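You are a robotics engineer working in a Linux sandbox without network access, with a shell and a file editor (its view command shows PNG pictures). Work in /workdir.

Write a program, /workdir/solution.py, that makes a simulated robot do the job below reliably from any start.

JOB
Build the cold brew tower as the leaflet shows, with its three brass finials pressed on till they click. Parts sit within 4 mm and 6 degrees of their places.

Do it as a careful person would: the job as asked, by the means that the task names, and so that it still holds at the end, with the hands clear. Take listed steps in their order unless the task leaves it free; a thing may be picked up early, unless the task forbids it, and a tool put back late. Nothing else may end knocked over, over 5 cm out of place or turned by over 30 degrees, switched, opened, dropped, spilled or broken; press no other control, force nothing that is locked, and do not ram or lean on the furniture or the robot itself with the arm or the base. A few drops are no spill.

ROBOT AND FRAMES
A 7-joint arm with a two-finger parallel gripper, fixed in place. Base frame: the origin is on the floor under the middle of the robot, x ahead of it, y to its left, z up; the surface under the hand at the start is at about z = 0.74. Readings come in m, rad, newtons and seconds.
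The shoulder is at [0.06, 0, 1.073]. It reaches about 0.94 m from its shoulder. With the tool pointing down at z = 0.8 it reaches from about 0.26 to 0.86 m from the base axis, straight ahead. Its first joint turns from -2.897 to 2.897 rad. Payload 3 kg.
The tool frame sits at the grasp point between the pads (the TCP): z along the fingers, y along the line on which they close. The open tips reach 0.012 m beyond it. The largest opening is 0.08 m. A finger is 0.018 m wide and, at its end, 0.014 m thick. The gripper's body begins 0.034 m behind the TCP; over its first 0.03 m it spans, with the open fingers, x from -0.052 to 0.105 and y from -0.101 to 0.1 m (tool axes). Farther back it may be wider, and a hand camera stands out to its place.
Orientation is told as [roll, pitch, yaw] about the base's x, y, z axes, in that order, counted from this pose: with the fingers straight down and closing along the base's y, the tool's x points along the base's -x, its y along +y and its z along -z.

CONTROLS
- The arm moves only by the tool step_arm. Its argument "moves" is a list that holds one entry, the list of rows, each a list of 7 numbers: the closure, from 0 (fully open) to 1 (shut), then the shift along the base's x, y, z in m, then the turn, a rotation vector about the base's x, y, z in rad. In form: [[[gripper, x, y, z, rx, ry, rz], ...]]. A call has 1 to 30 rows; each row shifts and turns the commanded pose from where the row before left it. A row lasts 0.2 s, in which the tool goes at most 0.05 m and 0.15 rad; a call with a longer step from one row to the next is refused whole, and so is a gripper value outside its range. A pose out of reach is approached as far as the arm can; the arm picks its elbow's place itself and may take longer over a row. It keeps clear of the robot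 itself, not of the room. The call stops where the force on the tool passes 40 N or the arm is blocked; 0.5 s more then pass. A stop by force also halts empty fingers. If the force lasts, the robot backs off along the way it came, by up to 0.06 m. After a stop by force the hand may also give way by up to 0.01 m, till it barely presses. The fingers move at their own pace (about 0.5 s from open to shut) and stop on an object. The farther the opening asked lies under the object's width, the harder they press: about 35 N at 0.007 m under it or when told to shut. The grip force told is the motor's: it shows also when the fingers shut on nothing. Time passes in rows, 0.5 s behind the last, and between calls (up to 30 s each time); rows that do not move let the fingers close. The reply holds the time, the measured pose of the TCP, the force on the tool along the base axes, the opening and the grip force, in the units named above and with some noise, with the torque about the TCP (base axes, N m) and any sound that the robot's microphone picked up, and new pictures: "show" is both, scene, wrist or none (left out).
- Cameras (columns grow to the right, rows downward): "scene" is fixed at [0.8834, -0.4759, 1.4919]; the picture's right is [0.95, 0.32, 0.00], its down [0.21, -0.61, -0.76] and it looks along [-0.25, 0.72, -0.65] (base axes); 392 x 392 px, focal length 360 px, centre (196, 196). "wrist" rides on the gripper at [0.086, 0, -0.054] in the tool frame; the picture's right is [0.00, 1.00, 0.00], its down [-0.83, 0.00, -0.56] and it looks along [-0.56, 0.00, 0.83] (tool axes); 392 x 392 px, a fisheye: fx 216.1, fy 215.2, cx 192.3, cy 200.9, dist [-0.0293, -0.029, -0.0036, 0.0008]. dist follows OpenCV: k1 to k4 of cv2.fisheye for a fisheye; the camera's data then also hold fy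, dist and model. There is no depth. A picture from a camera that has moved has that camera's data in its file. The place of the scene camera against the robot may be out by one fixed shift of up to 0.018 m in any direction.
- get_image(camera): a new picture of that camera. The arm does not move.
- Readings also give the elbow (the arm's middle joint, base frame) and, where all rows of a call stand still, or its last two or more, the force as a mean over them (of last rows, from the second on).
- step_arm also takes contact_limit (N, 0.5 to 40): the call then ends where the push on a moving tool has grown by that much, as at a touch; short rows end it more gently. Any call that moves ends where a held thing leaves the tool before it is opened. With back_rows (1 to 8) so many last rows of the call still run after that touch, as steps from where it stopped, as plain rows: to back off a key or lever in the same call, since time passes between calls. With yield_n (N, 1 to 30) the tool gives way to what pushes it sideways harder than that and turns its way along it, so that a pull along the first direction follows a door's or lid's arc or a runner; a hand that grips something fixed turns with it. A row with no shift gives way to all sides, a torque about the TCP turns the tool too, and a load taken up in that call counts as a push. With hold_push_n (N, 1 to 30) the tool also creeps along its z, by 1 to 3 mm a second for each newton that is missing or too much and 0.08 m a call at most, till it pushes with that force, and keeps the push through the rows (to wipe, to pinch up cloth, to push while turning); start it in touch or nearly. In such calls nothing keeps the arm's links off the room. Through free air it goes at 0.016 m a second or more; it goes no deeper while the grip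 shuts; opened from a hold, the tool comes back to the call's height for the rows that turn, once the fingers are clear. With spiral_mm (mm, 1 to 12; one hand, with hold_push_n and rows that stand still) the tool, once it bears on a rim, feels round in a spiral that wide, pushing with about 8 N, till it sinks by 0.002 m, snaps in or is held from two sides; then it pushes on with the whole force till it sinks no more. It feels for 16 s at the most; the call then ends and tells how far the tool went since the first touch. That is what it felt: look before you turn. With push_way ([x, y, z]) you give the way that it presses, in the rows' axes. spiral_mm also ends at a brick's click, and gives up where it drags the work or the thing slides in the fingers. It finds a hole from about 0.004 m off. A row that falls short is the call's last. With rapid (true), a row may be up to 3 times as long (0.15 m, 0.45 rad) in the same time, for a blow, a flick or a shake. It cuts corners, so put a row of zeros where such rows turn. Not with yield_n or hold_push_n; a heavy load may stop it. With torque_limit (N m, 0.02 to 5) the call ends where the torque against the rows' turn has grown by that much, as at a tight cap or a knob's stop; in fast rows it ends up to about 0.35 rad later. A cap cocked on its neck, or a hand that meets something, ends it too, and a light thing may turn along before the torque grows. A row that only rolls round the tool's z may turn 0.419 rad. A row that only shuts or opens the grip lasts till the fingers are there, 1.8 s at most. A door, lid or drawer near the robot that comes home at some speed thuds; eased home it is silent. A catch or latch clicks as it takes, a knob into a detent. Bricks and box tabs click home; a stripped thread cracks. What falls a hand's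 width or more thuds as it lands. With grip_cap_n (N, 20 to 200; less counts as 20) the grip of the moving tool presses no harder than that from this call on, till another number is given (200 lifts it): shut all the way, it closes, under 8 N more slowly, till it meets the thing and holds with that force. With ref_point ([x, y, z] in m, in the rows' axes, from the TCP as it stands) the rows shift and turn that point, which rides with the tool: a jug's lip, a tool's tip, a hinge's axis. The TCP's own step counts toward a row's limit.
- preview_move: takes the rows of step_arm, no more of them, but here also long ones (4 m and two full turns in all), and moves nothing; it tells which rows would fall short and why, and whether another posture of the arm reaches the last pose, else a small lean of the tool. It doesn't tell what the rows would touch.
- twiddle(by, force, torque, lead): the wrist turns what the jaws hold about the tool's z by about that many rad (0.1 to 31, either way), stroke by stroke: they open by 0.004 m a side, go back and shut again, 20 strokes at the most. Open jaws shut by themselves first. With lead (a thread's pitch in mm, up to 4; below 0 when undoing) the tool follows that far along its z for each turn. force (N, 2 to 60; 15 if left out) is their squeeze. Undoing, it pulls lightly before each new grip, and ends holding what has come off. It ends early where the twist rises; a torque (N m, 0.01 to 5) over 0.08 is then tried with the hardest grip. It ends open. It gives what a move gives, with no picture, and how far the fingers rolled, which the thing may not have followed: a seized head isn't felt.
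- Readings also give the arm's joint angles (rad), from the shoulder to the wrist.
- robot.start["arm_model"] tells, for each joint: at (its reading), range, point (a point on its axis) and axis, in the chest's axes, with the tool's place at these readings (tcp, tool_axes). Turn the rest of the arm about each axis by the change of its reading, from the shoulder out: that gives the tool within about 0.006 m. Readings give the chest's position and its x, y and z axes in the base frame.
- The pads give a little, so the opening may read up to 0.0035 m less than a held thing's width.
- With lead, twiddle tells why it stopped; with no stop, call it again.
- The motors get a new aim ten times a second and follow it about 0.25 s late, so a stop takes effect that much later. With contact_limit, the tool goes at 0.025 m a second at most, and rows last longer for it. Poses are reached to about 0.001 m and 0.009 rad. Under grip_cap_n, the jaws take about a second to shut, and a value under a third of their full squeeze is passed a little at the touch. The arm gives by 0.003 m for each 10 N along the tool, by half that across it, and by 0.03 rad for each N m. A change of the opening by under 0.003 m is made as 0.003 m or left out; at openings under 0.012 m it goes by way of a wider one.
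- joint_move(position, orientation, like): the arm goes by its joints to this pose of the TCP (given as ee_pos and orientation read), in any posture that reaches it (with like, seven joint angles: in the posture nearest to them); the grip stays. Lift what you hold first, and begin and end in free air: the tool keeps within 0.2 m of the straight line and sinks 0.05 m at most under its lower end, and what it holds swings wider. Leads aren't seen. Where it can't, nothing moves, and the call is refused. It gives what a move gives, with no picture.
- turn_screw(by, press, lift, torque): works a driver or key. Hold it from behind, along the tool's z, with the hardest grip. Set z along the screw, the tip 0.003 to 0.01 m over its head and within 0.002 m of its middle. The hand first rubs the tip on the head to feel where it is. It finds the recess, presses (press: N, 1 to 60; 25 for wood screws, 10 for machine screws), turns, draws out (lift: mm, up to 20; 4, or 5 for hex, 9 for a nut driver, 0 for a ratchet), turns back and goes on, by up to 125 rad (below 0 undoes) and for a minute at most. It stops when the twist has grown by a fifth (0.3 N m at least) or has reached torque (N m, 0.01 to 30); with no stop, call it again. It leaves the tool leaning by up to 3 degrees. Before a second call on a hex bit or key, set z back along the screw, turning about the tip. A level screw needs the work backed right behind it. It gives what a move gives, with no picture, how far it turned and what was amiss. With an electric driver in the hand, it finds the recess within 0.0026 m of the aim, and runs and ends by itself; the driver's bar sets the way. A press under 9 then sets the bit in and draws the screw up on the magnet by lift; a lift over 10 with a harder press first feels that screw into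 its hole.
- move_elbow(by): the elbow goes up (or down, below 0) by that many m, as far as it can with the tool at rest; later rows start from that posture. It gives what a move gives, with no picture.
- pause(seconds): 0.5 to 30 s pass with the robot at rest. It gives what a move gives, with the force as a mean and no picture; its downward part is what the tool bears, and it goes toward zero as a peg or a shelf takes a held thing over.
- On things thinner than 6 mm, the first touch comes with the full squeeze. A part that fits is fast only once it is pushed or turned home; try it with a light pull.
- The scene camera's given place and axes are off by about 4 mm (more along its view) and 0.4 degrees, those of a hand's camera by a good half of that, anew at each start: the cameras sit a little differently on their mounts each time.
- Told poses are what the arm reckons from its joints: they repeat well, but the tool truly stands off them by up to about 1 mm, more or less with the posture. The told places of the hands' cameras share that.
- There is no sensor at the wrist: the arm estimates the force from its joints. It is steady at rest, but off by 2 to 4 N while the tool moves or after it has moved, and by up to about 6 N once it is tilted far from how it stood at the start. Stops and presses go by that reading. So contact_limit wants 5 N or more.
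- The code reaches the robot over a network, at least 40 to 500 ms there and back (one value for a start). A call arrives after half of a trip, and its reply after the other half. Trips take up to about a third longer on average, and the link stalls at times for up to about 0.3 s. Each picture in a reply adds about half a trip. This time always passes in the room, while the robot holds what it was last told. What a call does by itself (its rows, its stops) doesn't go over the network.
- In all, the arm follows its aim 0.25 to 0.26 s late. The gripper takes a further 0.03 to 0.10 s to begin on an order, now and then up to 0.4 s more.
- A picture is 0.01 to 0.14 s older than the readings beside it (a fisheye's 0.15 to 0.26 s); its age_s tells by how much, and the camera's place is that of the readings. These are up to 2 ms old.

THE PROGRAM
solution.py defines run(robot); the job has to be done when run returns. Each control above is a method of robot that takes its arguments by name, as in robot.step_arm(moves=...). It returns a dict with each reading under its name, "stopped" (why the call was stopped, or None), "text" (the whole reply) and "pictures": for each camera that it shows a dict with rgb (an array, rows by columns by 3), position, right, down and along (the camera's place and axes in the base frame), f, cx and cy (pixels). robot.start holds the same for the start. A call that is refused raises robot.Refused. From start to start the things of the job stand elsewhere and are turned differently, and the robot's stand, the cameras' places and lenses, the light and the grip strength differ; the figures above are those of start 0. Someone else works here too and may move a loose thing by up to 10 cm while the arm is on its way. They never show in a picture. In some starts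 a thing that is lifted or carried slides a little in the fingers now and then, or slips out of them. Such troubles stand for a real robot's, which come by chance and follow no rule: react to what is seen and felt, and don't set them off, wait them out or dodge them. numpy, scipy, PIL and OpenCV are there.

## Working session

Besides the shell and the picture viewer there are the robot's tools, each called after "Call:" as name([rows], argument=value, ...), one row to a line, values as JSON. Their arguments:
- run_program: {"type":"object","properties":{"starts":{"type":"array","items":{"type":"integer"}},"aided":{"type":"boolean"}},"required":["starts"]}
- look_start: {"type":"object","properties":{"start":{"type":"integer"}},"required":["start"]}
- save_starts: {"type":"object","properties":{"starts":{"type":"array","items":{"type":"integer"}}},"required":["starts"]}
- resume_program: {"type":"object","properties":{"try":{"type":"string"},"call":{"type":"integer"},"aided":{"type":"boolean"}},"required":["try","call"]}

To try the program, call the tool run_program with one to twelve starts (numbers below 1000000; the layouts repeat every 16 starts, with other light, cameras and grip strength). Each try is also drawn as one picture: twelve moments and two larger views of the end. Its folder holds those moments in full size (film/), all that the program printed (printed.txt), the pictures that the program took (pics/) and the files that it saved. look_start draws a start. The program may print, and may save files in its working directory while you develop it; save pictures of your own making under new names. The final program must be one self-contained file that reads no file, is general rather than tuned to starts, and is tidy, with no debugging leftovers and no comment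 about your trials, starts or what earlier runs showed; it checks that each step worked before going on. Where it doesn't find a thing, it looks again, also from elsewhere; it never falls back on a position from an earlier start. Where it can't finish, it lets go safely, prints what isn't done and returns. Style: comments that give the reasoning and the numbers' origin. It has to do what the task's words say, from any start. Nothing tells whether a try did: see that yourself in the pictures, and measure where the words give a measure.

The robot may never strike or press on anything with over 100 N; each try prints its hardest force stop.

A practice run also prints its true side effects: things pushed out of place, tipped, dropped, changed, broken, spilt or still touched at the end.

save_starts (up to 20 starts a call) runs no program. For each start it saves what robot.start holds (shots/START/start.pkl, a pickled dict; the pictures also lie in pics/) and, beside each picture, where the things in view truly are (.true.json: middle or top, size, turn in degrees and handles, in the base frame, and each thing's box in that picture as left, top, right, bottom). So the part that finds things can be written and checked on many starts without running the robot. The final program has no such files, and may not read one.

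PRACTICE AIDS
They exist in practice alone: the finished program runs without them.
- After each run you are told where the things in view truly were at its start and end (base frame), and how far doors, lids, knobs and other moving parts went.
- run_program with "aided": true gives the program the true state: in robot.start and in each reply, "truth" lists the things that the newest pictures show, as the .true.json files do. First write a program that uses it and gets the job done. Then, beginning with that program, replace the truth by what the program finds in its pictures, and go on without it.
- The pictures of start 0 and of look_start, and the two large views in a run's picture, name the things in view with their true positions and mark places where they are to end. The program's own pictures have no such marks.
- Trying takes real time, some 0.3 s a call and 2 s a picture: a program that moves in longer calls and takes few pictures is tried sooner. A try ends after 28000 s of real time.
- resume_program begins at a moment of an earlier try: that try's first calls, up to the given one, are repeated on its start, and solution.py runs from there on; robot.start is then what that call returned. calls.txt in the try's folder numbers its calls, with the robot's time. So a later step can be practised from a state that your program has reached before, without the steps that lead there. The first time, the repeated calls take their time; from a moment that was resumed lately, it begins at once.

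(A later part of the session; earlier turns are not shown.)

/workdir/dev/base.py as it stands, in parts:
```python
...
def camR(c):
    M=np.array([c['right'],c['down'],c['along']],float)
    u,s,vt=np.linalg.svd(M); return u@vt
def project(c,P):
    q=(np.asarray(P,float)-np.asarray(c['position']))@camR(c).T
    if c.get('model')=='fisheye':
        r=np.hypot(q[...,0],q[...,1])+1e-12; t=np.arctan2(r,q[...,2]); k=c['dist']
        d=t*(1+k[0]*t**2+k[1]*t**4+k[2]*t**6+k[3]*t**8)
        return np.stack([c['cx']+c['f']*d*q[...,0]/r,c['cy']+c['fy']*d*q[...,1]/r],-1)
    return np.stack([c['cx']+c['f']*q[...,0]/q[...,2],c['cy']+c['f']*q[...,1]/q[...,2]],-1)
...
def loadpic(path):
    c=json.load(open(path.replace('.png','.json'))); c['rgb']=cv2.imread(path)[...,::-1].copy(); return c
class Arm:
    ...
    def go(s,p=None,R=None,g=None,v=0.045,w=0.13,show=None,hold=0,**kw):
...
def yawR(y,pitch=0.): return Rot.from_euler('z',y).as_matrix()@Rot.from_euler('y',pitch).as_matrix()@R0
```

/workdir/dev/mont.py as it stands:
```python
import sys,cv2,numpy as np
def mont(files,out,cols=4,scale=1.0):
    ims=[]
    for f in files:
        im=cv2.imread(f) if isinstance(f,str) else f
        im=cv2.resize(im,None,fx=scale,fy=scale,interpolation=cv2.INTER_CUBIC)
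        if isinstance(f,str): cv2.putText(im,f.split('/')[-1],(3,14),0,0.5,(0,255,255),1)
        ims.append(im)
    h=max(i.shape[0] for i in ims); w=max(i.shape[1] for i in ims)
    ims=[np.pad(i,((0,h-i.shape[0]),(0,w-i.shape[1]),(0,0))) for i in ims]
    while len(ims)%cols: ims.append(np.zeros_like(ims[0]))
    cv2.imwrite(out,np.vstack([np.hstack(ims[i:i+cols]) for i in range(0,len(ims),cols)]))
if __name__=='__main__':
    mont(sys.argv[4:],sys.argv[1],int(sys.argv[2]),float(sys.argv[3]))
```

```bash
cd /workdir; cat > dev/geo.py <<'EOF'
import sys,glob; sys.path.insert(0,'/workdir/dev')
from base import *
from mont import mont
from scipy.optimize import least_squares
def corr(c,m):
    R=camR(c); d=dict(c); Rn=Rot.from_rotvec(m[3:6]).as_matrix()@R
    d['position']=np.array(c['position'])+R.T@m[:3]; d['right'],d['down'],d['along']=Rn
    return d
def handmask(uv):
    u,v=uv[...,0],uv[...,1]
    ok=(v<345-0.0022*(u-192)**2)&(np.hypot(u-192,v-201)<195)&(u>4)&(u<388)&(v>4)
    ok&=~((v>248)&(np.abs(u-192)>68))
    return ok
def measure(c,uv,n,reach):
    s=np.arange(-reach-1,reach+1.01,0.5); t=np.stack([-n[:,1],n[:,0]],1)
    img=c['rgb'].astype(np.float32); prof=0
    for k in (-1,0,1):
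        q=(uv[:,None]+s[None,:,None]*n[:,None]+k*t[:,None]).astype(np.float32)
        prof=prof+cv2.remap(img,q[...,0],q[...,1],cv2.INTER_LINEAR)/3
    g=np.linalg.norm(prof[:,2:]-prof[:,:-2],axis=2); s=s[1:-1]
    w=g*np.exp(-0.5*(s/reach)**2); w[:,0]=w[:,-1]=0
    w[:,1:-1]*=(g[:,1:-1]>=g[:,2:])&(g[:,1:-1]>=g[:,:-2])
    i=np.clip(w.argmax(1),1,len(s)-2); k=np.arange(len(i))
    a,b,cc=g[k,i-1],g[k,i],g[k,i+1]
    off=s[i]+0.5*np.clip(0.5*(a-cc)/np.minimum(a-2*b+cc,-1e-6),-1,1)
    return off,b*(w.max(1)>0)
def circ(cx,cy,z,r,n=40):
    a=np.arange(n)*2*np.pi/n
    return np.stack([cx+r*np.cos(a),cy+r*np.sin(a),z+0*a],1),np.stack([-np.sin(a),np.cos(a),0*a],1)
def fit(views,model,x0,reaches=(6,4,3,2,2),thr=5,camf=None,verbose=True):
    x=np.array(x0,float)
    for reach in reaches:
        obs=[]
        for c in views:
            cc=camf(c,x) if camf else c
            P,T=model(x,cc); uv=project(cc,P); t=project(cc,P+T*1e-4)-uv; t/=np.linalg.norm(t,axis=1,keepdims=True)+1e-12
            n=np.stack([t[:,1],-t[:,0]],1); off,g=measure(c,uv,n,reach)
            ok=(g>thr)&(np.linalg.norm(T,axis=1)>0.5)
            if c.get('model'): ok&=handmask(uv)
            obs.append((ok,(uv+off[:,None]*n)[ok],n[ok]))
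        def res(y):
            out=[]
            for c,(ok,q,n) in zip(views,obs):
                cc=camf(c,y) if camf else c
                out.append(((project(cc,model(y,cc)[0][ok])-q)*n).sum(1))
            return np.concatenate(out)
        r=least_squares(res,x,loss='cauchy',f_scale=0.15*reach,x_scale=1e-3); x=r.x
    if verbose: print('n',len(r.fun),'med',np.median(np.abs(r.fun)).round(3))
    return x,obs,r
def draw(c,P,scale=3,box=None,col=(0,255,0)):
    uv=project(c,P); im=cv2.resize(c['rgb'][...,::-1],None,fx=scale,fy=scale,interpolation=cv2.INTER_CUBIC)
    for p in uv: cv2.circle(im,(int((p[0]+.5)*scale*8-4),int((p[1]+.5)*scale*8-4)),6,col,-1,cv2.LINE_AA,3)
    if box:
        m=np.clip((uv.min(0)+uv.max(0))/2,box/2,392-box/2); a=((m-box/2)*scale).astype(int); im=im[a[1]:a[1]+box*scale,a[0]:a[0]+box*scale]
    return im
def basemodel(x,c):
    cx,cy,yaw,R,rp,rh,rr,z=x[6:14]; z=0.766
    L=[circ(cx,cy,z,R,120),circ(cx,cy,z,rr,40)]+[circ(cx+rp*np.cos(yaw+k*2*np.pi/3),cy+rp*np.sin(yaw+k*2*np.pi/3),z,rh,16) for k in range(3)]
    return np.vstack([l[0] for l in L]),np.vstack([l[1] for l in L])
EOF
python3 -c "
from dev.geo import *
np.set_printoptions(suppress=True,precision=2,linewidth=150)
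for d,b,yaw in [('007_start0',(0.605,0.228),-60),('007_start2',(0.519,0.288),-54),('007_start11',(0.574,0.276),-49),('005_start4',(0.47,0.373),-131)]:
    V=[loadpic(f) for f in sorted(glob.glob(f'runs/{d}/pics/*wrist.png'))]
    V=[c for c in V if handmask(project(c,[*b,0.766])) and np.linalg.norm(np.array([*b,0.766])-c['position'])<0.42]
    best=None
    for o in (0,30,60,90):
        c=V[-1]; g=c['rgb'].sum(2); uv=project(c,[[b[0]+0.068*np.cos(np.radians(yaw+o+k)),b[1]+0.068*np.sin(np.radians(yaw+o+k)),0.766] for k in (0,120,240)]).astype(int).clip(0,391)
        s=g[uv[:,1],uv[:,0]].sum()
        if best is None or s<best[0]: best=(s,o)
    x0=[0]*6+[*b,np.radians(yaw+best[1]),0.09,0.068,0.005,0.03,0.766]
    x,obs,r=fit(V,basemodel,x0,camf=lambda c,x:corr(c,x[:6]),reaches=(8,6,4,3,2,1.5))
    print(d,len(V),best[1],x*1000,np.degrees(x[8]))
    np.save(f'runs/{d}/mount.npy',x[:6])
    if d=='007_start0': mont([draw(corr(c,x),basemodel(x,c)[0],3,200) for c in V[-6:]],'v/a.png',3,0.9)
"
```

```text
n 1968 med 0.27
007_start0 10 90 [ -0.38   2.21  -4.17  -1.54  -2.41  -2.92 603.99 228.41 529.09  89.87  68.12   5.16  30.   766.  ] 30.31449521791468
n 2149 med 0.23
007_start2 11 90 [ -0.18  -2.37  -2.46   5.15  -7.    -0.08 519.13 289.   620.06  89.9   68.16   5.27  30.11 766.  ] 35.526710572250856
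n 2166 med 0.279
007_start11 11 90 [ -1.79  -0.6   -0.97   0.54  -6.44   0.07 575.07 275.75 706.38  90.18  68.34   5.3   30.13 766.  ] 40.472870395584195
n 1412 med 0.23
005_start4 12 90 [   0.28    0.73    2.97   -1.45   -0.22    3.92  469.97  374.66 -721.85   89.85   68.08    5.37   30.02  766.  ] -41.35867818584213
```

View /workdir/v/a.png

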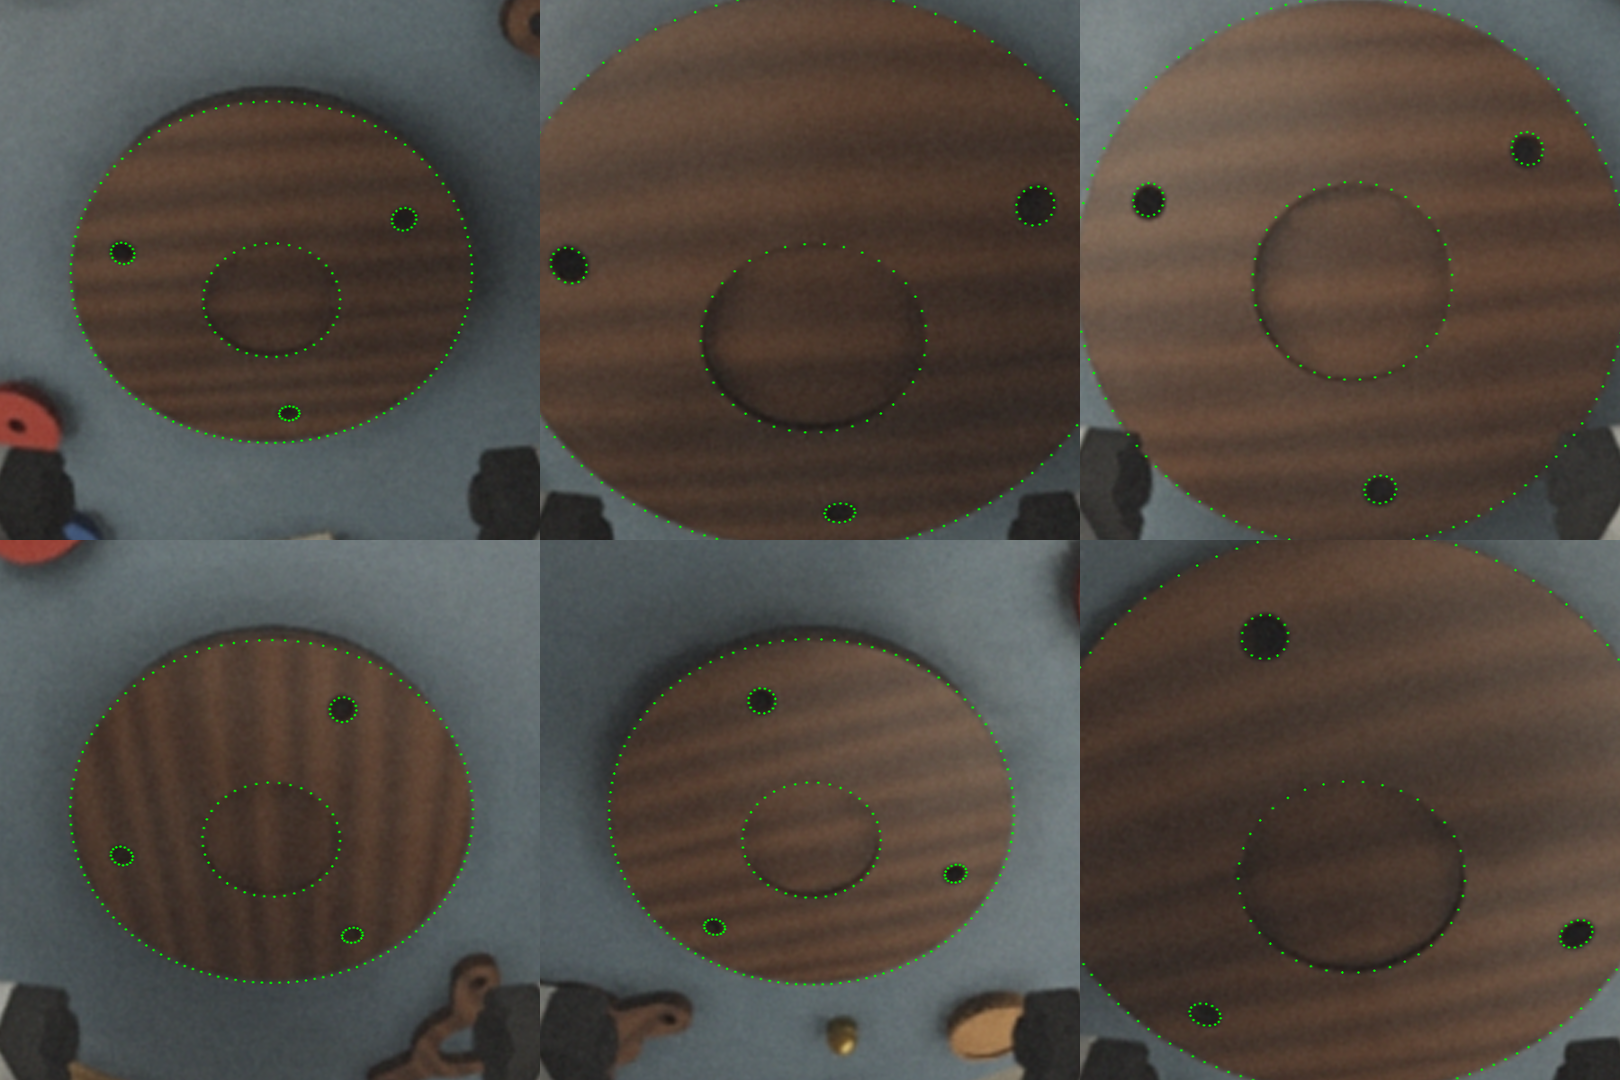

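```bash
cd /workdir; python3 -c "
from dev.geo import *
np.set_printoptions(suppress=True,precision=2,linewidth=150)
for d,b,yaw in [('007_start0',(0.605,0.228),-60),('007_start2',(0.519,0.288),-54),('007_start11',(0.574,0.276),-49)]:
    V=[loadpic(f) for f in sorted(glob.glob(f'runs/{d}/pics/*wrist.png'))]
    V=[c for c in V if handmask(project(c,[*b,0.766])) and np.linalg.norm(np.array([*b,0.766])-c['position'])<0.42]
    m=np.load(f'runs/{d}/mount.npy')
    x0=[*m,*b,np.radians(yaw+90),0.09,0.068,0.005,0.03,0.766,0,0,0,0,0]
    def cf(c,x):
        e=corr(c,x[:6]); e['f']=e['f']*(1+x[14]); e['fy']=e['fy']*(1+x[15]); e['cx']+=x[16]*200; e['cy']+=x[17]*200; e['dist']=np.array(e['dist'])+[x[18],0,0,0]; return e
    x,obs,r=fit(V,basemodel,x0,camf=cf,reaches=(3,2,1.5))
    print(d,x*1000)
    for c in V:
        def mod(y,cc):
            z=x.copy(); z[6:9]=y[:3]; P,T=basemodel(z,cc); return P+[0,0,y[3]],T
        y,o,r=fit([cf(c,x)],mod,[*x[6:9],0],reaches=(2,1.5),verbose=False)
        print('   ',(y-[*x[6:9],0])*1000,np.median(np.abs(r.fun)).round(2),c['age_s'])
"
```

```text
n 1967 med 0.261
007_start0 [      -0.55        2.09       -3.24        0.14       -9.78       -3.47      604.03      228.4       529.18       89.82       68.08        5.16
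       29.98 -3275534.37       -3.81       -3.75        6.95        1.26        1.92]
    [ 0.16 -0.05 -2.   -0.13] 0.11 0.223
    [-0.2   0.12  0.73  0.25] 0.23 0.206
    [-0.08 -0.05  4.51  0.1 ] 0.15 0.228
    [ 0.15 -0.35  0.91  0.19] 0.15 0.206
    [-0.53 -0.06 -1.66  0.42] 0.19 0.221
    [-0.19  0.23  0.2  -0.47] 0.2 0.23
    [ 0.66  0.38 -1.65 -0.28] 0.22 0.214
    [ 0.3  -0.16  1.87 -0.51] 0.15 0.229
    [-0.37  0.27 -2.1  -0.34] 0.14 0.233
    [0.09 0.02 0.36 0.13] 0.17 0.208
n 2149 med 0.217
007_start2 [      -0.23       -2.45       -1.63        4.99       -8.72       -0.33      519.12      288.95      619.96       89.87       68.13        5.27
       30.08 37340159.25       -2.82       -3.59        1.65       -0.49        0.89]
    [-0.11 -0.11  0.29 -0.38] 0.16 0.179
    [ 0.45 -0.08 -0.23 -0.45] 0.1 0.169
    [ 0.06  0.05  0.47 -0.22] 0.16 0.192
    [-0.08 -0.42  4.32  0.56] 0.17 0.172
    [0.15 0.23 1.93 0.09] 0.13 0.173
    [ 0.19 -0.28 -0.94 -0.19] 0.15 0.177
    [-0.66 -0.16 -0.59 -0.66] 0.2 0.175
    [ 0.26  0.12 -1.38 -0.26] 0.16 0.184
    [-0.08 -0.11 -0.86  0.46] 0.16 0.178
    [-0.17  0.2  -2.08 -0.16] 0.1 0.171
    [ 0.11 -0.15 -1.15  0.2 ] 0.18 0.193
n 2172 med 0.214
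007_start11 [     -1.77      -0.56       1.13      -3.65      -5.38       0.21     575.09     275.72     706.66      90.        68.16       5.25      30.04
 3991256.08      -7.57      -6.37      -0.92      -4.16       1.99]
    [ 0.15  0.35  3.03 -0.15] 0.15 0.229
    [ 0.28 -0.28 -0.58 -0.38] 0.12 0.238
    [ 0.12 -0.3   2.94  0.17] 0.16 0.231
    [-0.04 -0.68  0.5   0.54] 0.12 0.248
    [ 0.27  0.62  2.61 -0.26] 0.17 0.261
    [ 0.25 -0.19 -2.12 -0.36] 0.16 0.252
    [-0.2  -0.28  1.12 -0.16] 0.24 0.254
    [ 0.34  0.26  0.41 -0.32] 0.18 0.246
    [-0.05  0.1  -3.52  0.44] 0.14 0.239
    [-0.33 -0.09 -1.3  -0.47] 0.14 0.236
    [-0.09 -0.25  2.25 -0.01] 0.2 0.238
```

```bash
cd /workdir
cat > dev/e1.py <<'EOF'
def run(robot):
    a=Arm(robot); a.y=0
    K={}
    def upd(r):
        for t in r.get('truth',[]):
            K[(t['name'],round(t['centre'][0],2),round(t['centre'][1],2))]=t
    def turn(p,yaw,pitch=0):
        y0=a.y; n=int(abs(yaw-y0)/1.5)+1; p0=a.p.copy(); p=np.array(p,float)
        for k in range(1,n+1): r=a.go(p0+(p-p0)*k/n,yawR(y0+(yaw-y0)*k/n,pitch))
        a.y=yaw
    upd(robot.start)
    for p in [(0.42,0.2,0.93),(0.72,0.1,0.93),(0.42,0.58,1.0)]:
        turn([a.p[0],a.p[1],1.02],a.y); turn([p[0],p[1],1.02],0.5); upd(a.go(p,hold=1,show='wrist'))
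    for t in K.values():
        if any(k in t['name'] for k in ('finial','needle','blue')): print(t)
    c=robot.start['pictures']['scene']
    C=np.array(c['position']); al=np.array(c['along'])
    h=np.array([al[0],al[1],0]); h/=np.linalg.norm(h); az=np.arctan2(h[1],h[0]); ax=np.cross([0,0,1],h)
    view=al*np.cos(0.3)-np.array(c['down'])*np.sin(0.3); el=np.arcsin(-view[2])
    for name,z,off,mid in [('needle',0.835,0,0.04),('walnut',0.885,0,0.05),('beech',0.86,0,0.035),('coaster',0.752,0,0),('white',0.753,0,0),('red',0.753,0,0),('carafe',0.80,0,0.02),('grounds',0.785,0,0.02),('water glass',0.803,0,0.02),('filter',0.808,0,0.03),('finial',0.752,0,0)]:
        ts=[t for t in K.values() if name in t['name']]
        if not ts: print('no',name); continue
        t=min(ts,key=lambda t:np.hypot(t['centre'][0]-0.06,t['centre'][1])); x,y,_=t['centre']
        yaw=np.arctan2(y,x-0.06)
        if name in('walnut','beech','needle'): yaw=np.radians(t['yaw']+90)
        g0=float(np.clip(1-(t['size'][0]+0.02)/0.08,0,1))
        if name=='filter': g0=0.6
        if name=='needle': yaw+=np.pi/2*0; 
        if name=='needle': continue
        turn([a.p[0],a.p[1],1.06],a.y); a.g=g0; turn([x,y,1.06],yaw)
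        a.go([x,y,z+0.04],hold=1,show='wrist')
        r=a.go([x,y,z],contact_limit=10)
        r=a.go(g=1,hold=3,show='wrist'); print(name,'open',r['opening'],r['finger_force'],r['ft_force'])
        a.go([x,y,z+0.03],v=0.01); r=a.go([x,y,1.1],hold=1,show='wrist'); print('  ',r['opening'],r['ft_force'])
        T=C+view*(0.33 if mid<0.03 else 0.36)
        turn([0.6,0,1.25],az-np.pi)
        R=Rot.from_rotvec(ax*el).as_matrix()@yawR(az-np.pi)
        r=a.go(T-R[:,2]*mid,R,hold=1,show='scene'); print('  ',r['ee_pos'],r['orientation'])
        R=Rot.from_rotvec(-ax*0.5).as_matrix()@yawR(az-np.pi)
        R=Rot.from_rotvec(ax*(el)).as_matrix()@yawR(az-np.pi)
        R2=Rot.from_rotvec(-ax*(-0.0+1.25)).as_matrix()@yawR(az-np.pi)
        if R2[:,2]@h>0: R2=Rot.from_rotvec(ax*1.25).as_matrix()@yawR(az-np.pi)
        r=a.go(T-R2[:,2]*mid*2,R2,hold=1,show='scene'); print('  ',r['ee_pos'],r['orientation'],r['opening'])
        a.go([0.6,0,1.25],yawR(az-np.pi)); turn([x,y,1.1],yaw); a.go([x,y,z+0.03]); r=a.go([x,y,z],contact_limit=8); print('   back',r['ee_pos'],r['stopped'])
        a.go(g=g0,hold=2)
EOF
cat dev/base.py dev/e1.py > solution.py
```

```text
(no output)
```

Call:
run_program(starts=[14], aided=true)

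```text
start 14: the program ran to its end; ended at 327 s after 160 calls; force stops 1, the hardest at 40 N; side effects: none; picture: runs/008_start14/film.png
truly, at the start (base frame, m): round tower base middle [0.485, 0.369, 0.753], turned -46.0 degrees; long walnut post middle [0.41, 0.713, 0.829], turned -57.0 degrees; short beech post middle [0.381, 0.665, 0.825], turned -57.0 degrees; long walnut post middle [0.437, 0.67, 0.829], turned -57.0 degrees; short beech post middle [0.408, 0.622, 0.825], turned -57.0 degrees; long walnut post middle [0.464, 0.628, 0.829], turned -57.0 degrees; short beech post middle [0.435, 0.58, 0.825], turned -57.0 degrees; three-armed shelf middle [0.321, 0.513, 0.746], turned -134.0 degrees; three-armed shelf middle [0.195, 0.732, 0.746], turned 39.0 degrees; cork coaster middle [0.493, 0.148, 0.748], turned 60.0 degrees; straight glass carafe middle [0.576, 0.219, 0.776], turned 113.0 degrees; white drip lid middle [0.677, -0.048, 0.748], turned 84.0 degrees; short grounds glass middle [0.733, 0.425, 0.768], turned 154.0 degrees; stemmed steel filter middle [0.66, 0.078, 0.78], turned 11.0 degrees; red shower lid middle [0.773, 0.206, 0.748], turned 164.0 degrees; tall water glass middle [0.628, 0.47, 0.777], turned 140.0 degrees
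truly, at the end (base frame, m): long walnut post middle [0.41, 0.713, 0.829], turned -57.0 degrees; short beech post middle [0.381, 0.665, 0.825], turned -57.0 degrees; long walnut post middle [0.437, 0.67, 0.829], turned -57.0 degrees; short beech post middle [0.408, 0.622, 0.825], turned -57.0 degrees; long walnut post middle [0.464, 0.628, 0.829], turned -58.0 degrees; short beech post middle [0.435, 0.581, 0.825], turned -57.0 degrees; three-armed shelf middle [0.321, 0.513, 0.746], turned -134.0 degrees; three-armed shelf middle [0.195, 0.732, 0.746], turned 39.0 degrees; cork coaster middle [0.495, 0.148, 0.748], turned 59.0 degrees; straight glass carafe middle [0.592, 0.125, 0.776], turned 111.0 degrees; white drip lid middle [0.676, -0.048, 0.748], turned 84.0 degrees; short grounds glass middle [0.733, 0.425, 0.768], turned 154.0 degrees; stemmed steel filter middle [0.66, 0.078, 0.78], turned 12.0 degrees; red shower lid middle [0.774, 0.206, 0.748], turned 163.0 degrees; brass valve needle middle [0.491, 0.586, 0.798], turned -57.0 degrees; blue water lid middle [0.823, 0.139, 0.748], turned -46.0 degrees
e on the tool changed by as much as was asked; the commanded pose now lies on the row's line, as far along as the tool got [0.4927 0.1474 0.753 ] [0.493 0.148 0.752]
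   back [0.4927, 0.1474, 0.753] stopped in row 1: the force on the tool changed by as much as was asked; the commanded pose now lies on the row's line, as far along as the tool got
white open 0.0491 27.9 [1.1, -0.8, 0.2]
   0.0491 [-0.2, -1.6, -0.7]
   [0.6446, -0.1272, 1.3038] [-0.005, -0.41, -1.45]
   [0.6452, -0.1286, 1.3026] [-0.008, -1.251, -1.452] 0.0491
   back [0.6769, -0.0486, 0.7541] None
red open 0.0526 27.9 [1.8, -0.9, -1.1]
   0.0526 [-0.3, -0.6, -1.8]
   [0.6448, -0.1281, 1.3037] [-0.007, -0.405, -1.452]
   [0.6448, -0.1276, 1.3041] [-0.005, -1.244, -1.454] 0.0526
   back [0.7734, 0.2057, 0.7541] None
carafe open 0.0 22.0 [0.5, 0.1, 0.0]
   0.0 [0.8, -2.2, -0.3]
   [0.6447, -0.12, 1.3234] [-0.005, -0.403, -1.454]
   [0.6414, -0.09, 1.3183] [-0.016, -1.245, -1.442] 0.0
   back [0.5763, 0.2195, 0.8018] None
STOP None [0.6767 0.3484 1.0609] [0.733 0.425 1.06 ]
STOP None [0.6783 0.3505 1.0555] [0.733 0.425 0.825]
STOP None [0.679  0.35   1.0534] [0.733 0.425 0.785]
grounds open 0.0 21.5 [-1.0, -1.4, -0.7]
STOP None [0.6801 0.3503 1.0496] [0.733 0.425 0.815]
STOP None [0.6801 0.3502 1.0499] [0.733 0.425 1.1  ]
   0.0 [0.3, -3.0, -0.4]
   [0.6438, -0.1205, 1.3218] [0.002, -0.417, -1.463]
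   [0.6405, -0.0901, 1.3159] [0.012, -1.256, -1.468] 0.0
STOP None [0.6954 0.3064 1.1418] [0.733 0.425 1.1  ]
STOP None [0.6984 0.3139 1.1163] [0.733 0.425 0.815]
STOP None [0.7007 0.319  1.0959] [0.733 0.425 0.785]
   back [0.7007, 0.319, 1.0959] None
STOP None [0.6912 0.3388 1.06  ] [0.628 0.47  1.06 ]
STOP None [0.6876 0.3455 1.0463] [0.628 0.47  0.843]
STOP None [0.6846 0.3535 1.029 ] [0.628 0.47  0.803]
water glass open 0.0 21.7 [0.7, -1.2, 0.9]
STOP None [0.6826 0.3568 1.0212] [0.628 0.47  0.833]
STOP None [0.6815 0.3575 1.0226] [0.628 0.47  1.1  ]
   0.0 [1.8, -1.6, 2.3]
   [0.6443, -0.1205, 1.3212] [-0.002, -0.412, -1.459]
   [0.6411, -0.09, 1.3157] [0.009, -1.255, -1.462] 0.0
STOP None [0.6245 0.3778 1.1287] [0.628 0.47  1.1  ]
STOP None [0.6247 0.3845 1.1057] [0.628 0.47  0.833]
STOP None [0.6261 0.3887 1.0846] [0.628 0.47  0.803]
   back [0.6261, 0.3887, 1.0846] None
filter open 0.0074 27.8 [-1.5, -1.8, -1.3]
   0.0074 [0.7, -2.4, 1.0]
   [0.6403, -0.089, 1.3194] [0.0, -0.41, -1.461]
   [0.6349, -0.0449, 1.3107] [-0.002, -1.248, -1.452] 0.0074
   back [0.6595, 0.0773, 0.8086] None
no finial
```

```bash
cd /workdir; head -22 runs/008_start14/printed.txt | cut -c1-330; grep -n -i "stop\|short" runs/008_start14/calls.txt | head; python3 -c "
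import sys,glob; sys.path.insert(0,'dev')
from base import *; from mont import mont
fs=sorted(glob.glob('runs/008_start14/pics/*scene.png'))[1:]
print(fs)
ims=[cv2.imread(f)[0:200,96:296] for f in fs[:10]+fs[-2:]]
mont(ims,'v/a.png',4,2.2)"
```

```text
no needle
walnut open 0.0178 28.1 [2.5, -0.3, 2.3]
   0.0178 [2.1, -1.0, 0.3]
   [0.6402, -0.0802, 1.337] [0.0, -0.412, -1.459]
   [0.6315, -0.0058, 1.3234] [0.021, -1.251, -1.48] 0.0178
   back [0.4646, 0.6271, 0.8849] None
beech open 0.0182 27.6 [-0.1, -0.2, -0.7]
   0.0182 [-1.6, -0.2, -1.6]
   [0.6404, -0.087, 1.3232] [0.002, -0.41, -1.461]
   [0.6351, -0.0348, 1.3138] [-0.003, -1.246, -1.454] 0.0182
   back [0.4348, 0.5798, 0.8603] None
STOP stopped in row 1: the force on the tool passed its limit at 40 N (the readings are from after the stop); the commanded pose is now the measured one [0.4926 0.1485 0.7528] [0.493 0.148 0.752]
coaster open 0.0736 0.1 [0.6, 0.9, -0.2]
   0.0571 [-1.0, -0.2, 0.7]
   [0.6443, -0.1286, 1.3034] [0.003, -0.407, -1.463]
   [0.6439, -0.1293, 1.3026] [-0.005, -1.245, -1.456] 0.0571
STOP stopped in row 1: the force on the tool changed by as much as was asked; the commanded pose now lies on the row's line, as far along as the tool got [0.4927 0.1474 0.753 ] [0.493 0.148 0.752]
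   back [0.4927, 0.1474, 0.753] stopped in row 1: the force on the tool changed by as much as was asked; the commanded pose now lies on the row's line, as far along as the tool got
white open 0.0491 27.9 [1.1, -0.8, 0.2]
   0.0491 [-0.2, -1.6, -0.7]
   [0.6446, -0.1272, 1.3038] [-0.005, -0.41, -1.45]
   [0.6452, -0.1286, 1.3026] [-0.008, -1.251, -1.452] 0.0491
['runs/008_start14/pics/024_scene.png', 'runs/008_start14/pics/025_scene.png', 'runs/008_start14/pics/046_scene.png', 'runs/008_start14/pics/047_scene.png', 'runs/008_start14/pics/068_scene.png', 'runs/008_start14/pics/069_scene.png', 'runs/008_start14/pics/088_scene.png', 'runs/008_start14/pics/089_scene.png', 'runs/008_start14/pics/107_scene.png', 'runs/008_start14/pics/108_scene.png', 'runs/008_start14/pics/126_scene.png', 'runs/008_start14/pics/127_scene.png', 'runs/008_start14/pics/145_scene.png', 'runs/008_start14/pics/146_scene.png', 'runs/008_start14/pics/163_scene.png', 'runs/008_start14/pics/164_scene.png', 'runs/008_start14/pics/181_scene.png', 'runs/008_start14/pics/182_scene.png']
```

View /workdir/v/a.png

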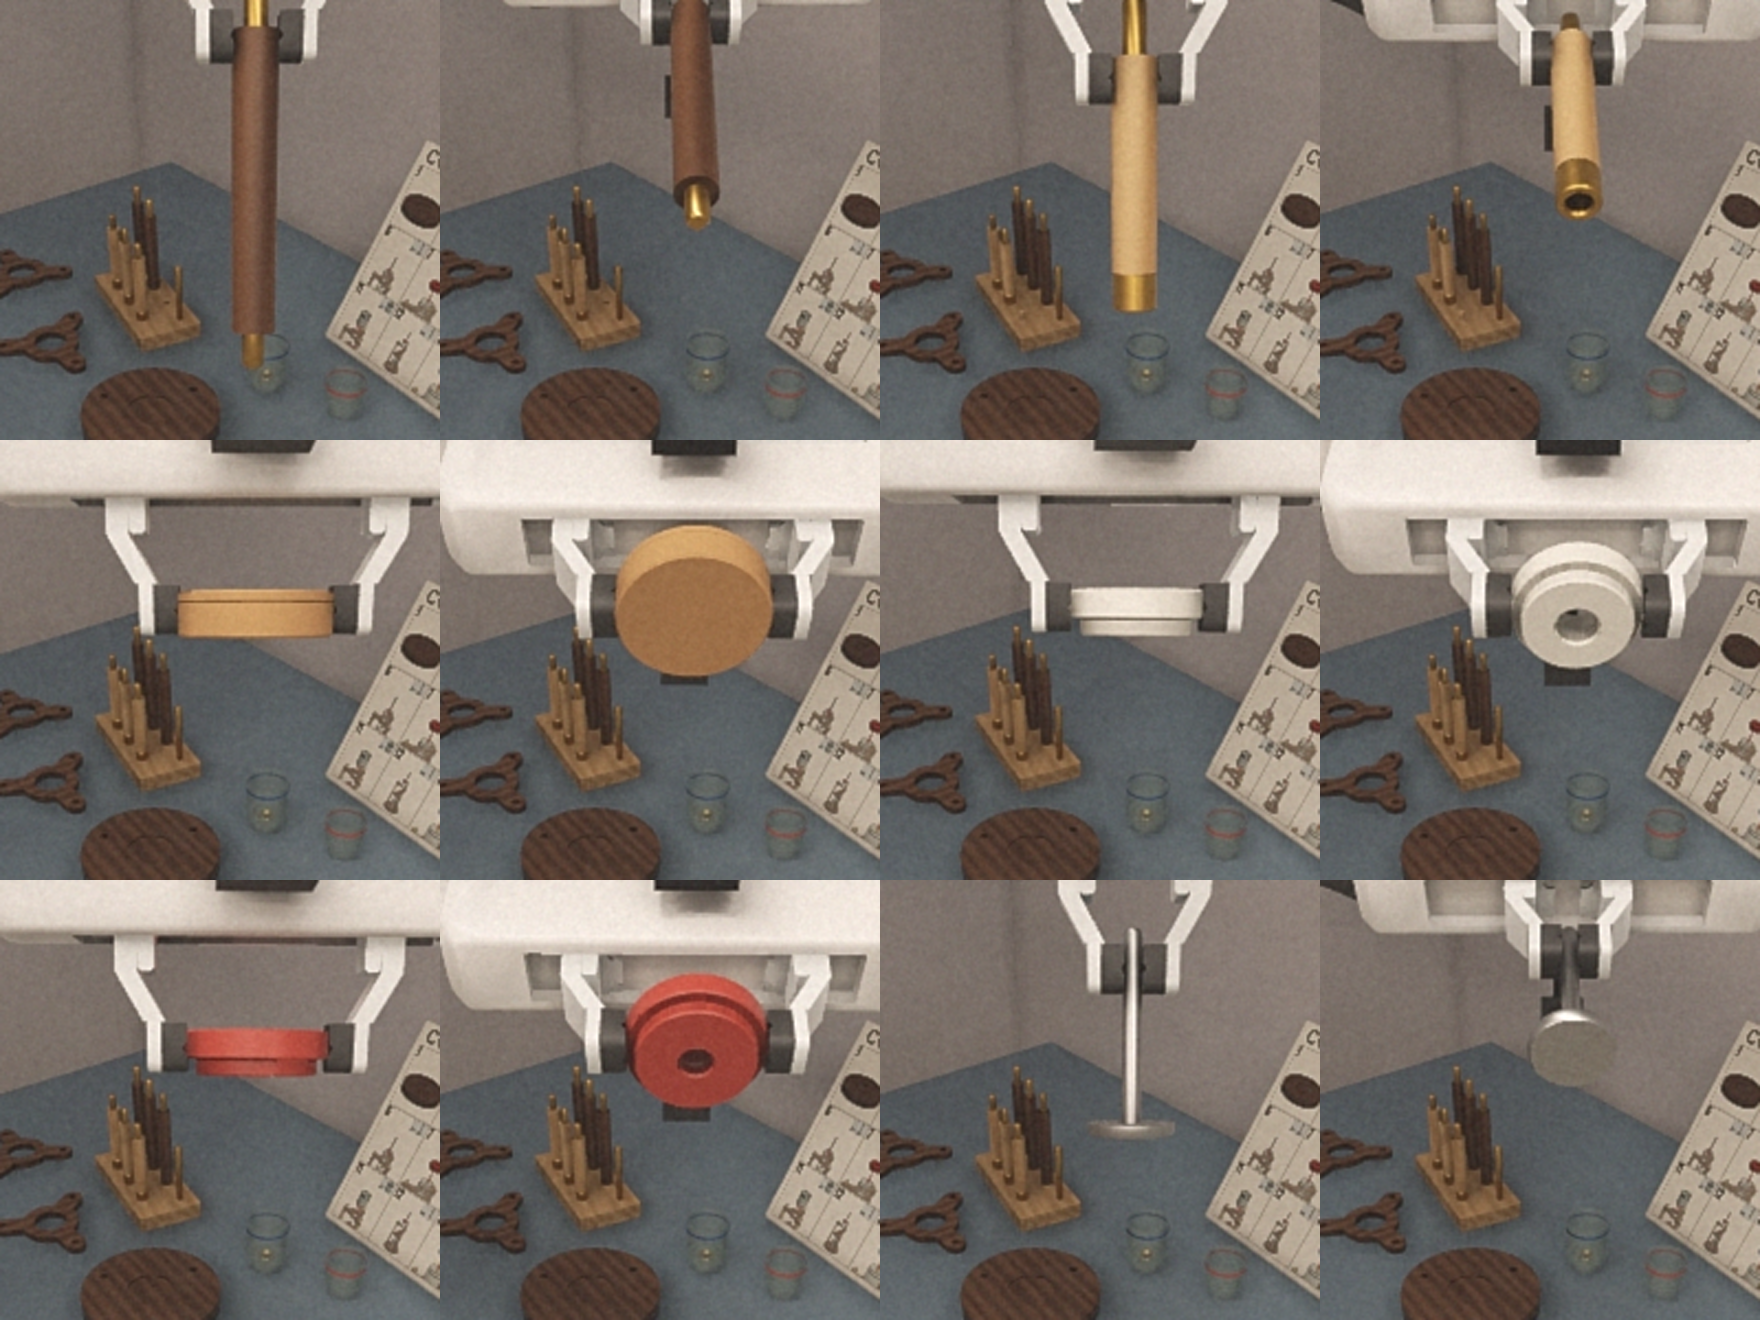

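```bash
cd /workdir; cat > /tmp/m.py <<'EOF'
import sys; sys.path.insert(0,'/workdir')
from dev.geo import *
np.set_printoptions(suppress=True,precision=2,linewidth=150)
m=np.load('runs/005_start4/mount.npy')
def V(*ids): return [corr(loadpic(f'runs/005_start4/pics/{i:03d}_wrist.png'),m) for i in ids]
def side(c,xy,W=40,z0=735,z1=830):
    # picture unrolled on the vertical plane through the axis
    d=np.array([*xy,0])-c['position']; d[2]=0; d/=np.linalg.norm(d); e=np.array([d[1],-d[0],0])
    u,v=np.meshgrid(np.arange(-W,W,1/6),np.arange(z1,z0,-1/6))
    P=np.array([*xy,0])+u[...,None]*e/1000+v[...,None]*np.array([0,0,1e-3])
    uv=project(c,P).astype(np.float32); return cv2.remap(c['rgb'][...,::-1],uv[...,0],uv[...,1],cv2.INTER_CUBIC)
ims=[]
def job(name,ids,xy,rings):
    vs=V(*ids)
    def mod(x,c):
        L=[]
        for k,(r,z,free,vis) in enumerate(rings):
            P,T=circ(x[0],x[1],x[3+2*k] if free else z,x[2+2*k],48)
            n=P-[x[0],x[1],0]; n[:,2]=0; f=((c['position']-P)*n).sum(1)
            if vis==1: T=T*(f>0)[:,None]
            if vis==-1: T=T*(f<0)[:,None]
            L.append((P,T))
        return np.vstack([l[0] for l in L]),np.vstack([l[1] for l in L])
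    x0=[*xy]+[v for r in rings for v in r[:2]]
    x,o,r=fit(vs,mod,x0,reaches=(3,2,2,1.5,1.5),verbose=False)
    print(name,x[:2]*1000,[(round(x[2+2*k]*1000,2),round((x[3+2*k] if rr[2] else rr[1])*1000,1)) for k,rr in enumerate(rings)],np.median(np.abs(r.fun)).round(2))
    P,T=mod(x,vs[0]); ims.append(draw(vs[0],P[np.linalg.norm(T,axis=1)>0.5][::2],3,150))
job('cork',(16,17),(0.661,0.0925),[(0.029,0.756,0,0),(0.026,0.756,0,0),(0.026,0.752,1,-1)])
job('red',(21,22),(0.562,0.0245),[(0.027,0.756,0,0),(0.0065,0.756,0,0)])
job('white',(26,27),(0.455,0.0605),[(0.025,0.756,0,0),(0.008,0.756,0,0)])
job('grounds',(31,32),(0.517,0.1965),[(0.027,0.796,0,0),(0.024,0.796,0,0)])
job('carafe',(41,45),(0.608,0.5155),[(0.025,0.812,0,0),(0.022,0.812,0,0)])
job('water',(45,72),(0.58,0.6195),[(0.029,0.815,0,0),(0.026,0.815,0,0),(0.009,0.755,1,0)])
job('filter',(36,37),(0.607,0.2885),[(0.0185,0.744,1,0),(0.004,0.82,1,0)])
job('shelf',(59,60),(0.272,0.4965),[(0.0225,0.752,0,0),(0.04,0.752,0,0)])
mont(ims,'v/a.png',4,1)
EOF
python3 /tmp/m.py
```

```text
cork [662.05  92.63] [(np.float64(28.85), 756.0), (np.float64(26.34), 756.0), (np.float64(27.09), np.float64(749.7))] 0.31
red [561.83  24.09] [(np.float64(26.62), 756.0), (np.float64(6.19), 756.0)] 0.31
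white [454.74  60.43] [(np.float64(24.93), 756.0), (np.float64(8.0), 756.0)] 0.4
grounds [517.26 196.2 ] [(np.float64(26.64), 796.0), (np.float64(24.33), 796.0)] 0.5
carafe [607.45 515.03] [(np.float64(25.03), 812.0), (np.float64(21.89), 812.0)] 0.34
water [580.87 618.6 ] [(np.float64(27.31), 815.0), (np.float64(27.31), 815.0), (np.float64(9.42), np.float64(755.4))] 0.51
filter [607.72 287.81] [(np.float64(18.56), np.float64(743.5)), (np.float64(4.17), np.float64(817.7))] 0.13
shelf [272.03 496.36] [(np.float64(22.01), 752.0), (np.float64(39.95), 752.0)] 0.62
```

View /workdir/v/a.png

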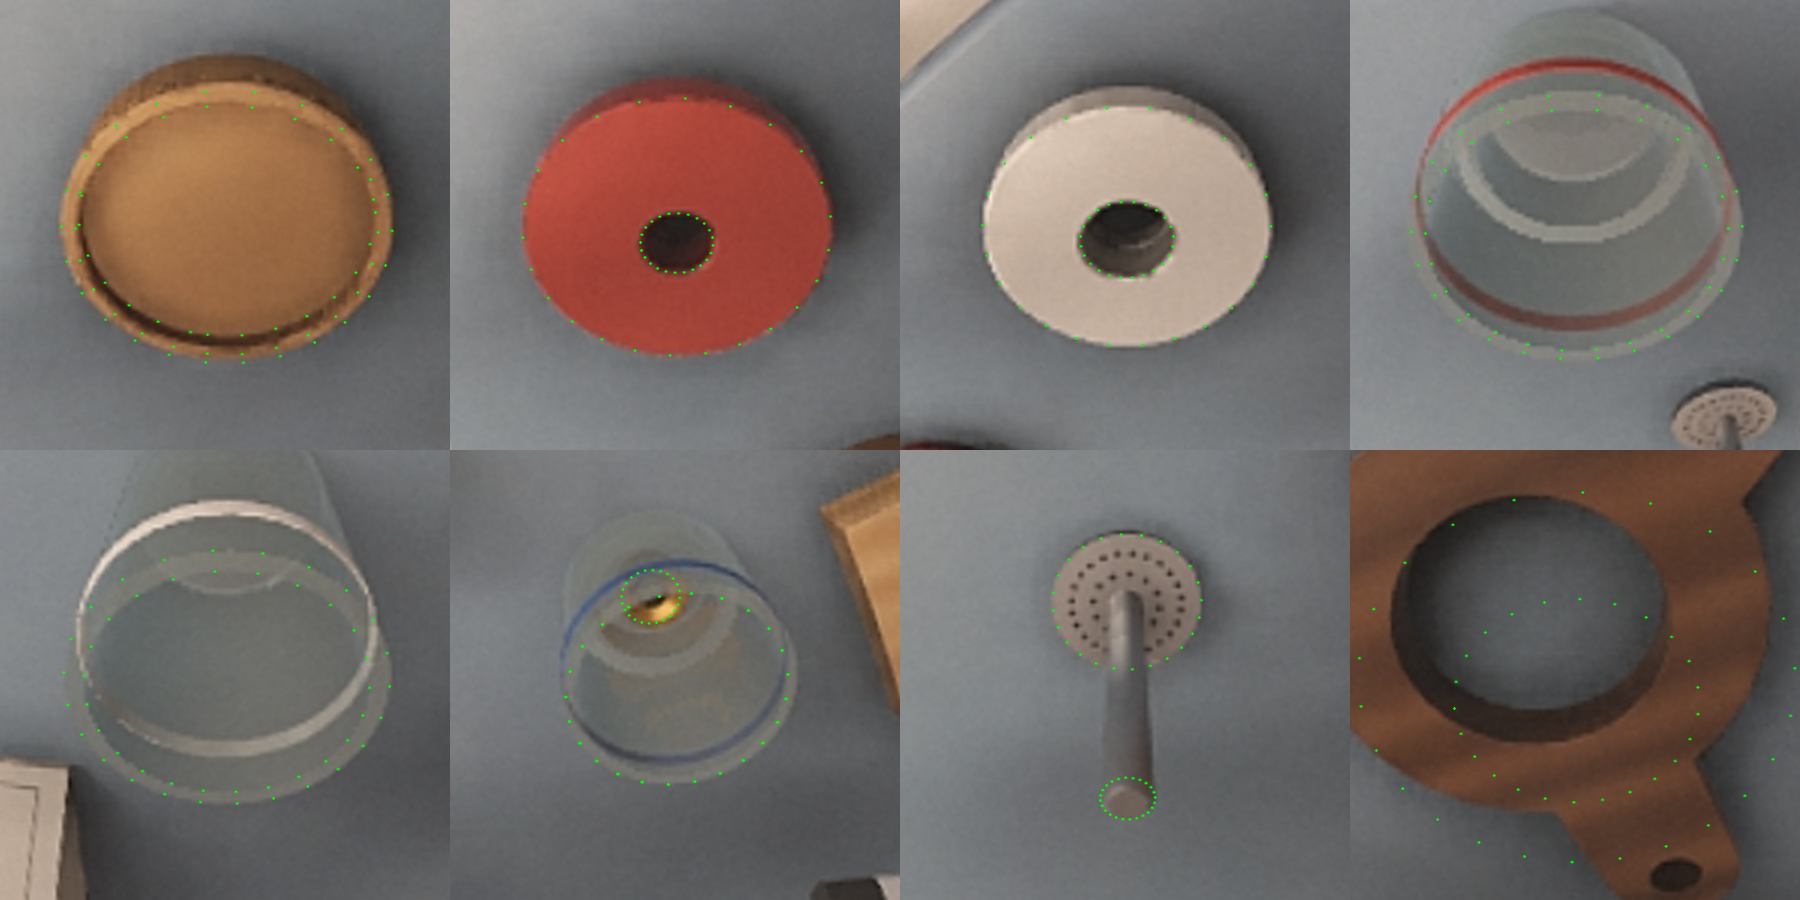

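```bash
cd /workdir
python3 dev/mont.py v/a.png 5 0.95 $(ls runs/007_start11/pics/*wrist.png | sed -n 2,6p) $(ls runs/007_start0/pics/*wrist.png | sed -n 2,6p)
```

```text
(no output)
```

View /workdir/v/a.png

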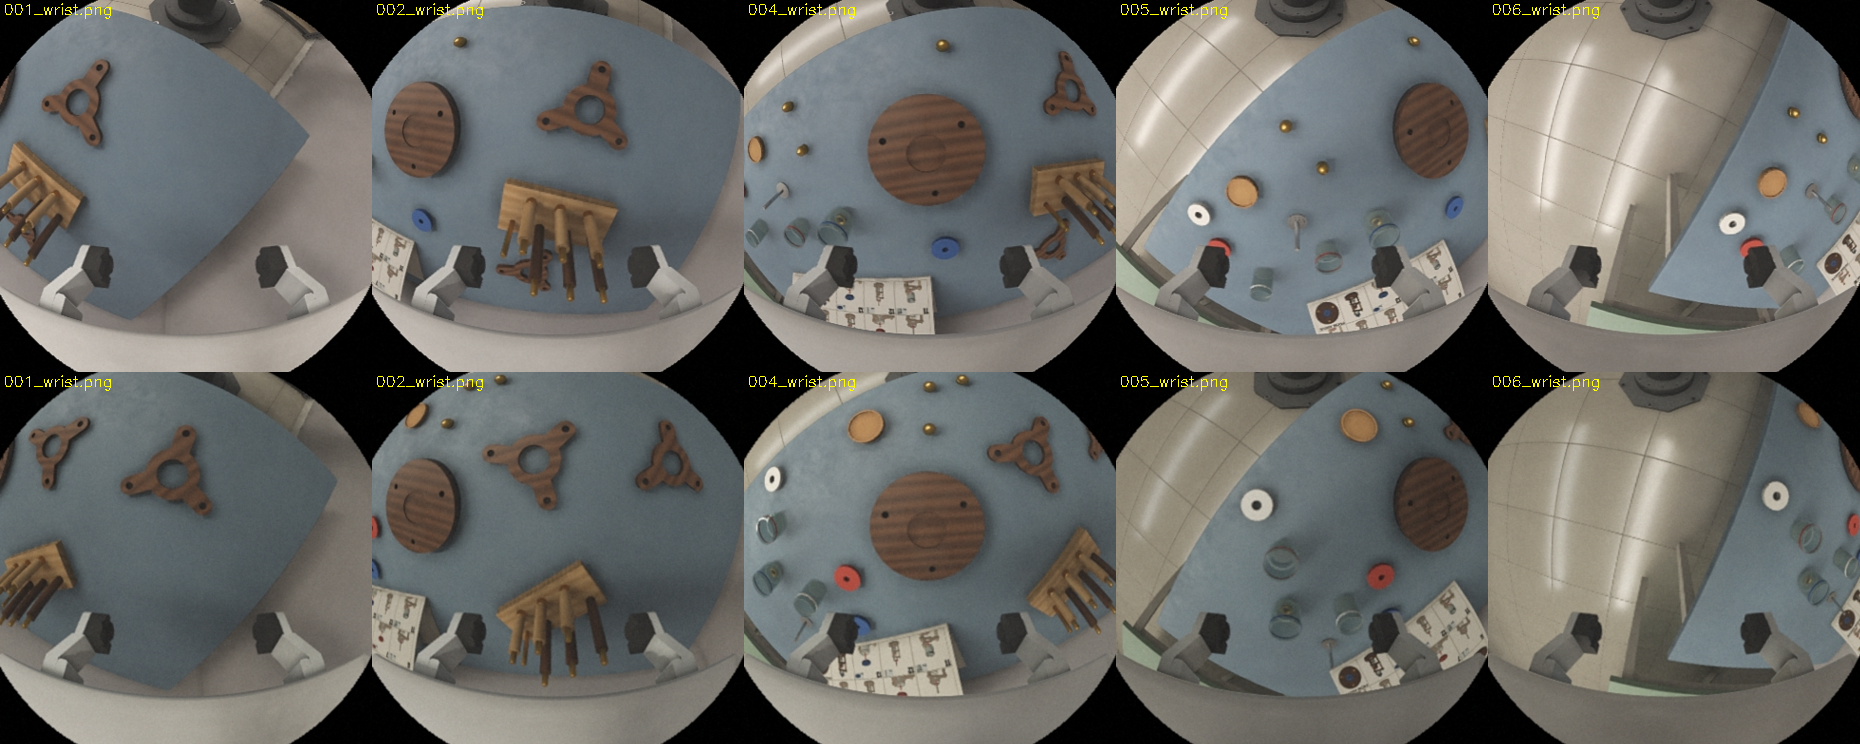

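```bash
cd /workdir; cat > dev/e1.py <<'EOF'
def run(robot):
    a=Arm(robot); a.y=0; log=[]; K={}
    def turn(p,yaw):
        y0=a.y; n=int(abs(yaw-y0)/1.5)+1; p0=a.p.copy(); p=np.array(p,float)
        for k in range(1,n): a.go(p0+(p-p0)*k/n,yawR(y0+(yaw-y0)*k/n))
        a.y=yaw; r=a.go(p,yawR(yaw),hold=1,show='wrist'); log.append((r['ee_pos'],r['joint angles'],r['elbow'],r['truth']))
    b=[t for t in robot.start['truth'] if 'base' in t['name']][0]['centre']
    az=np.arctan2(b[1],b[0]-0.06)
    seq=[-40,-20,0,20,40]
    if robot.start['joint angles'][0]>az: seq=seq[::-1]
    for r,s in ((0.44,seq),(0.70,seq[::-1])):
        for k in s:
            y=az+np.radians(k); turn([0.06+r*np.cos(y),r*np.sin(y),0.98],y)
    a.go([b[0],b[1],0.98])
    for dy,z in [(-1.6,0.94),(0,0.86),(1.5,0.94),(3.0,0.86)]:
        y=az+dy; back=(z+0.054-0.766)*0.55-0.086
        turn([b[0]-back*np.cos(y),b[1]-back*np.sin(y),z],y)
    json.dump(dict(log=log,truth=robot.start['truth']),open('log.json','w'))
EOF
cat dev/base.py dev/e1.py > solution.py
```

```text
(no output)
```

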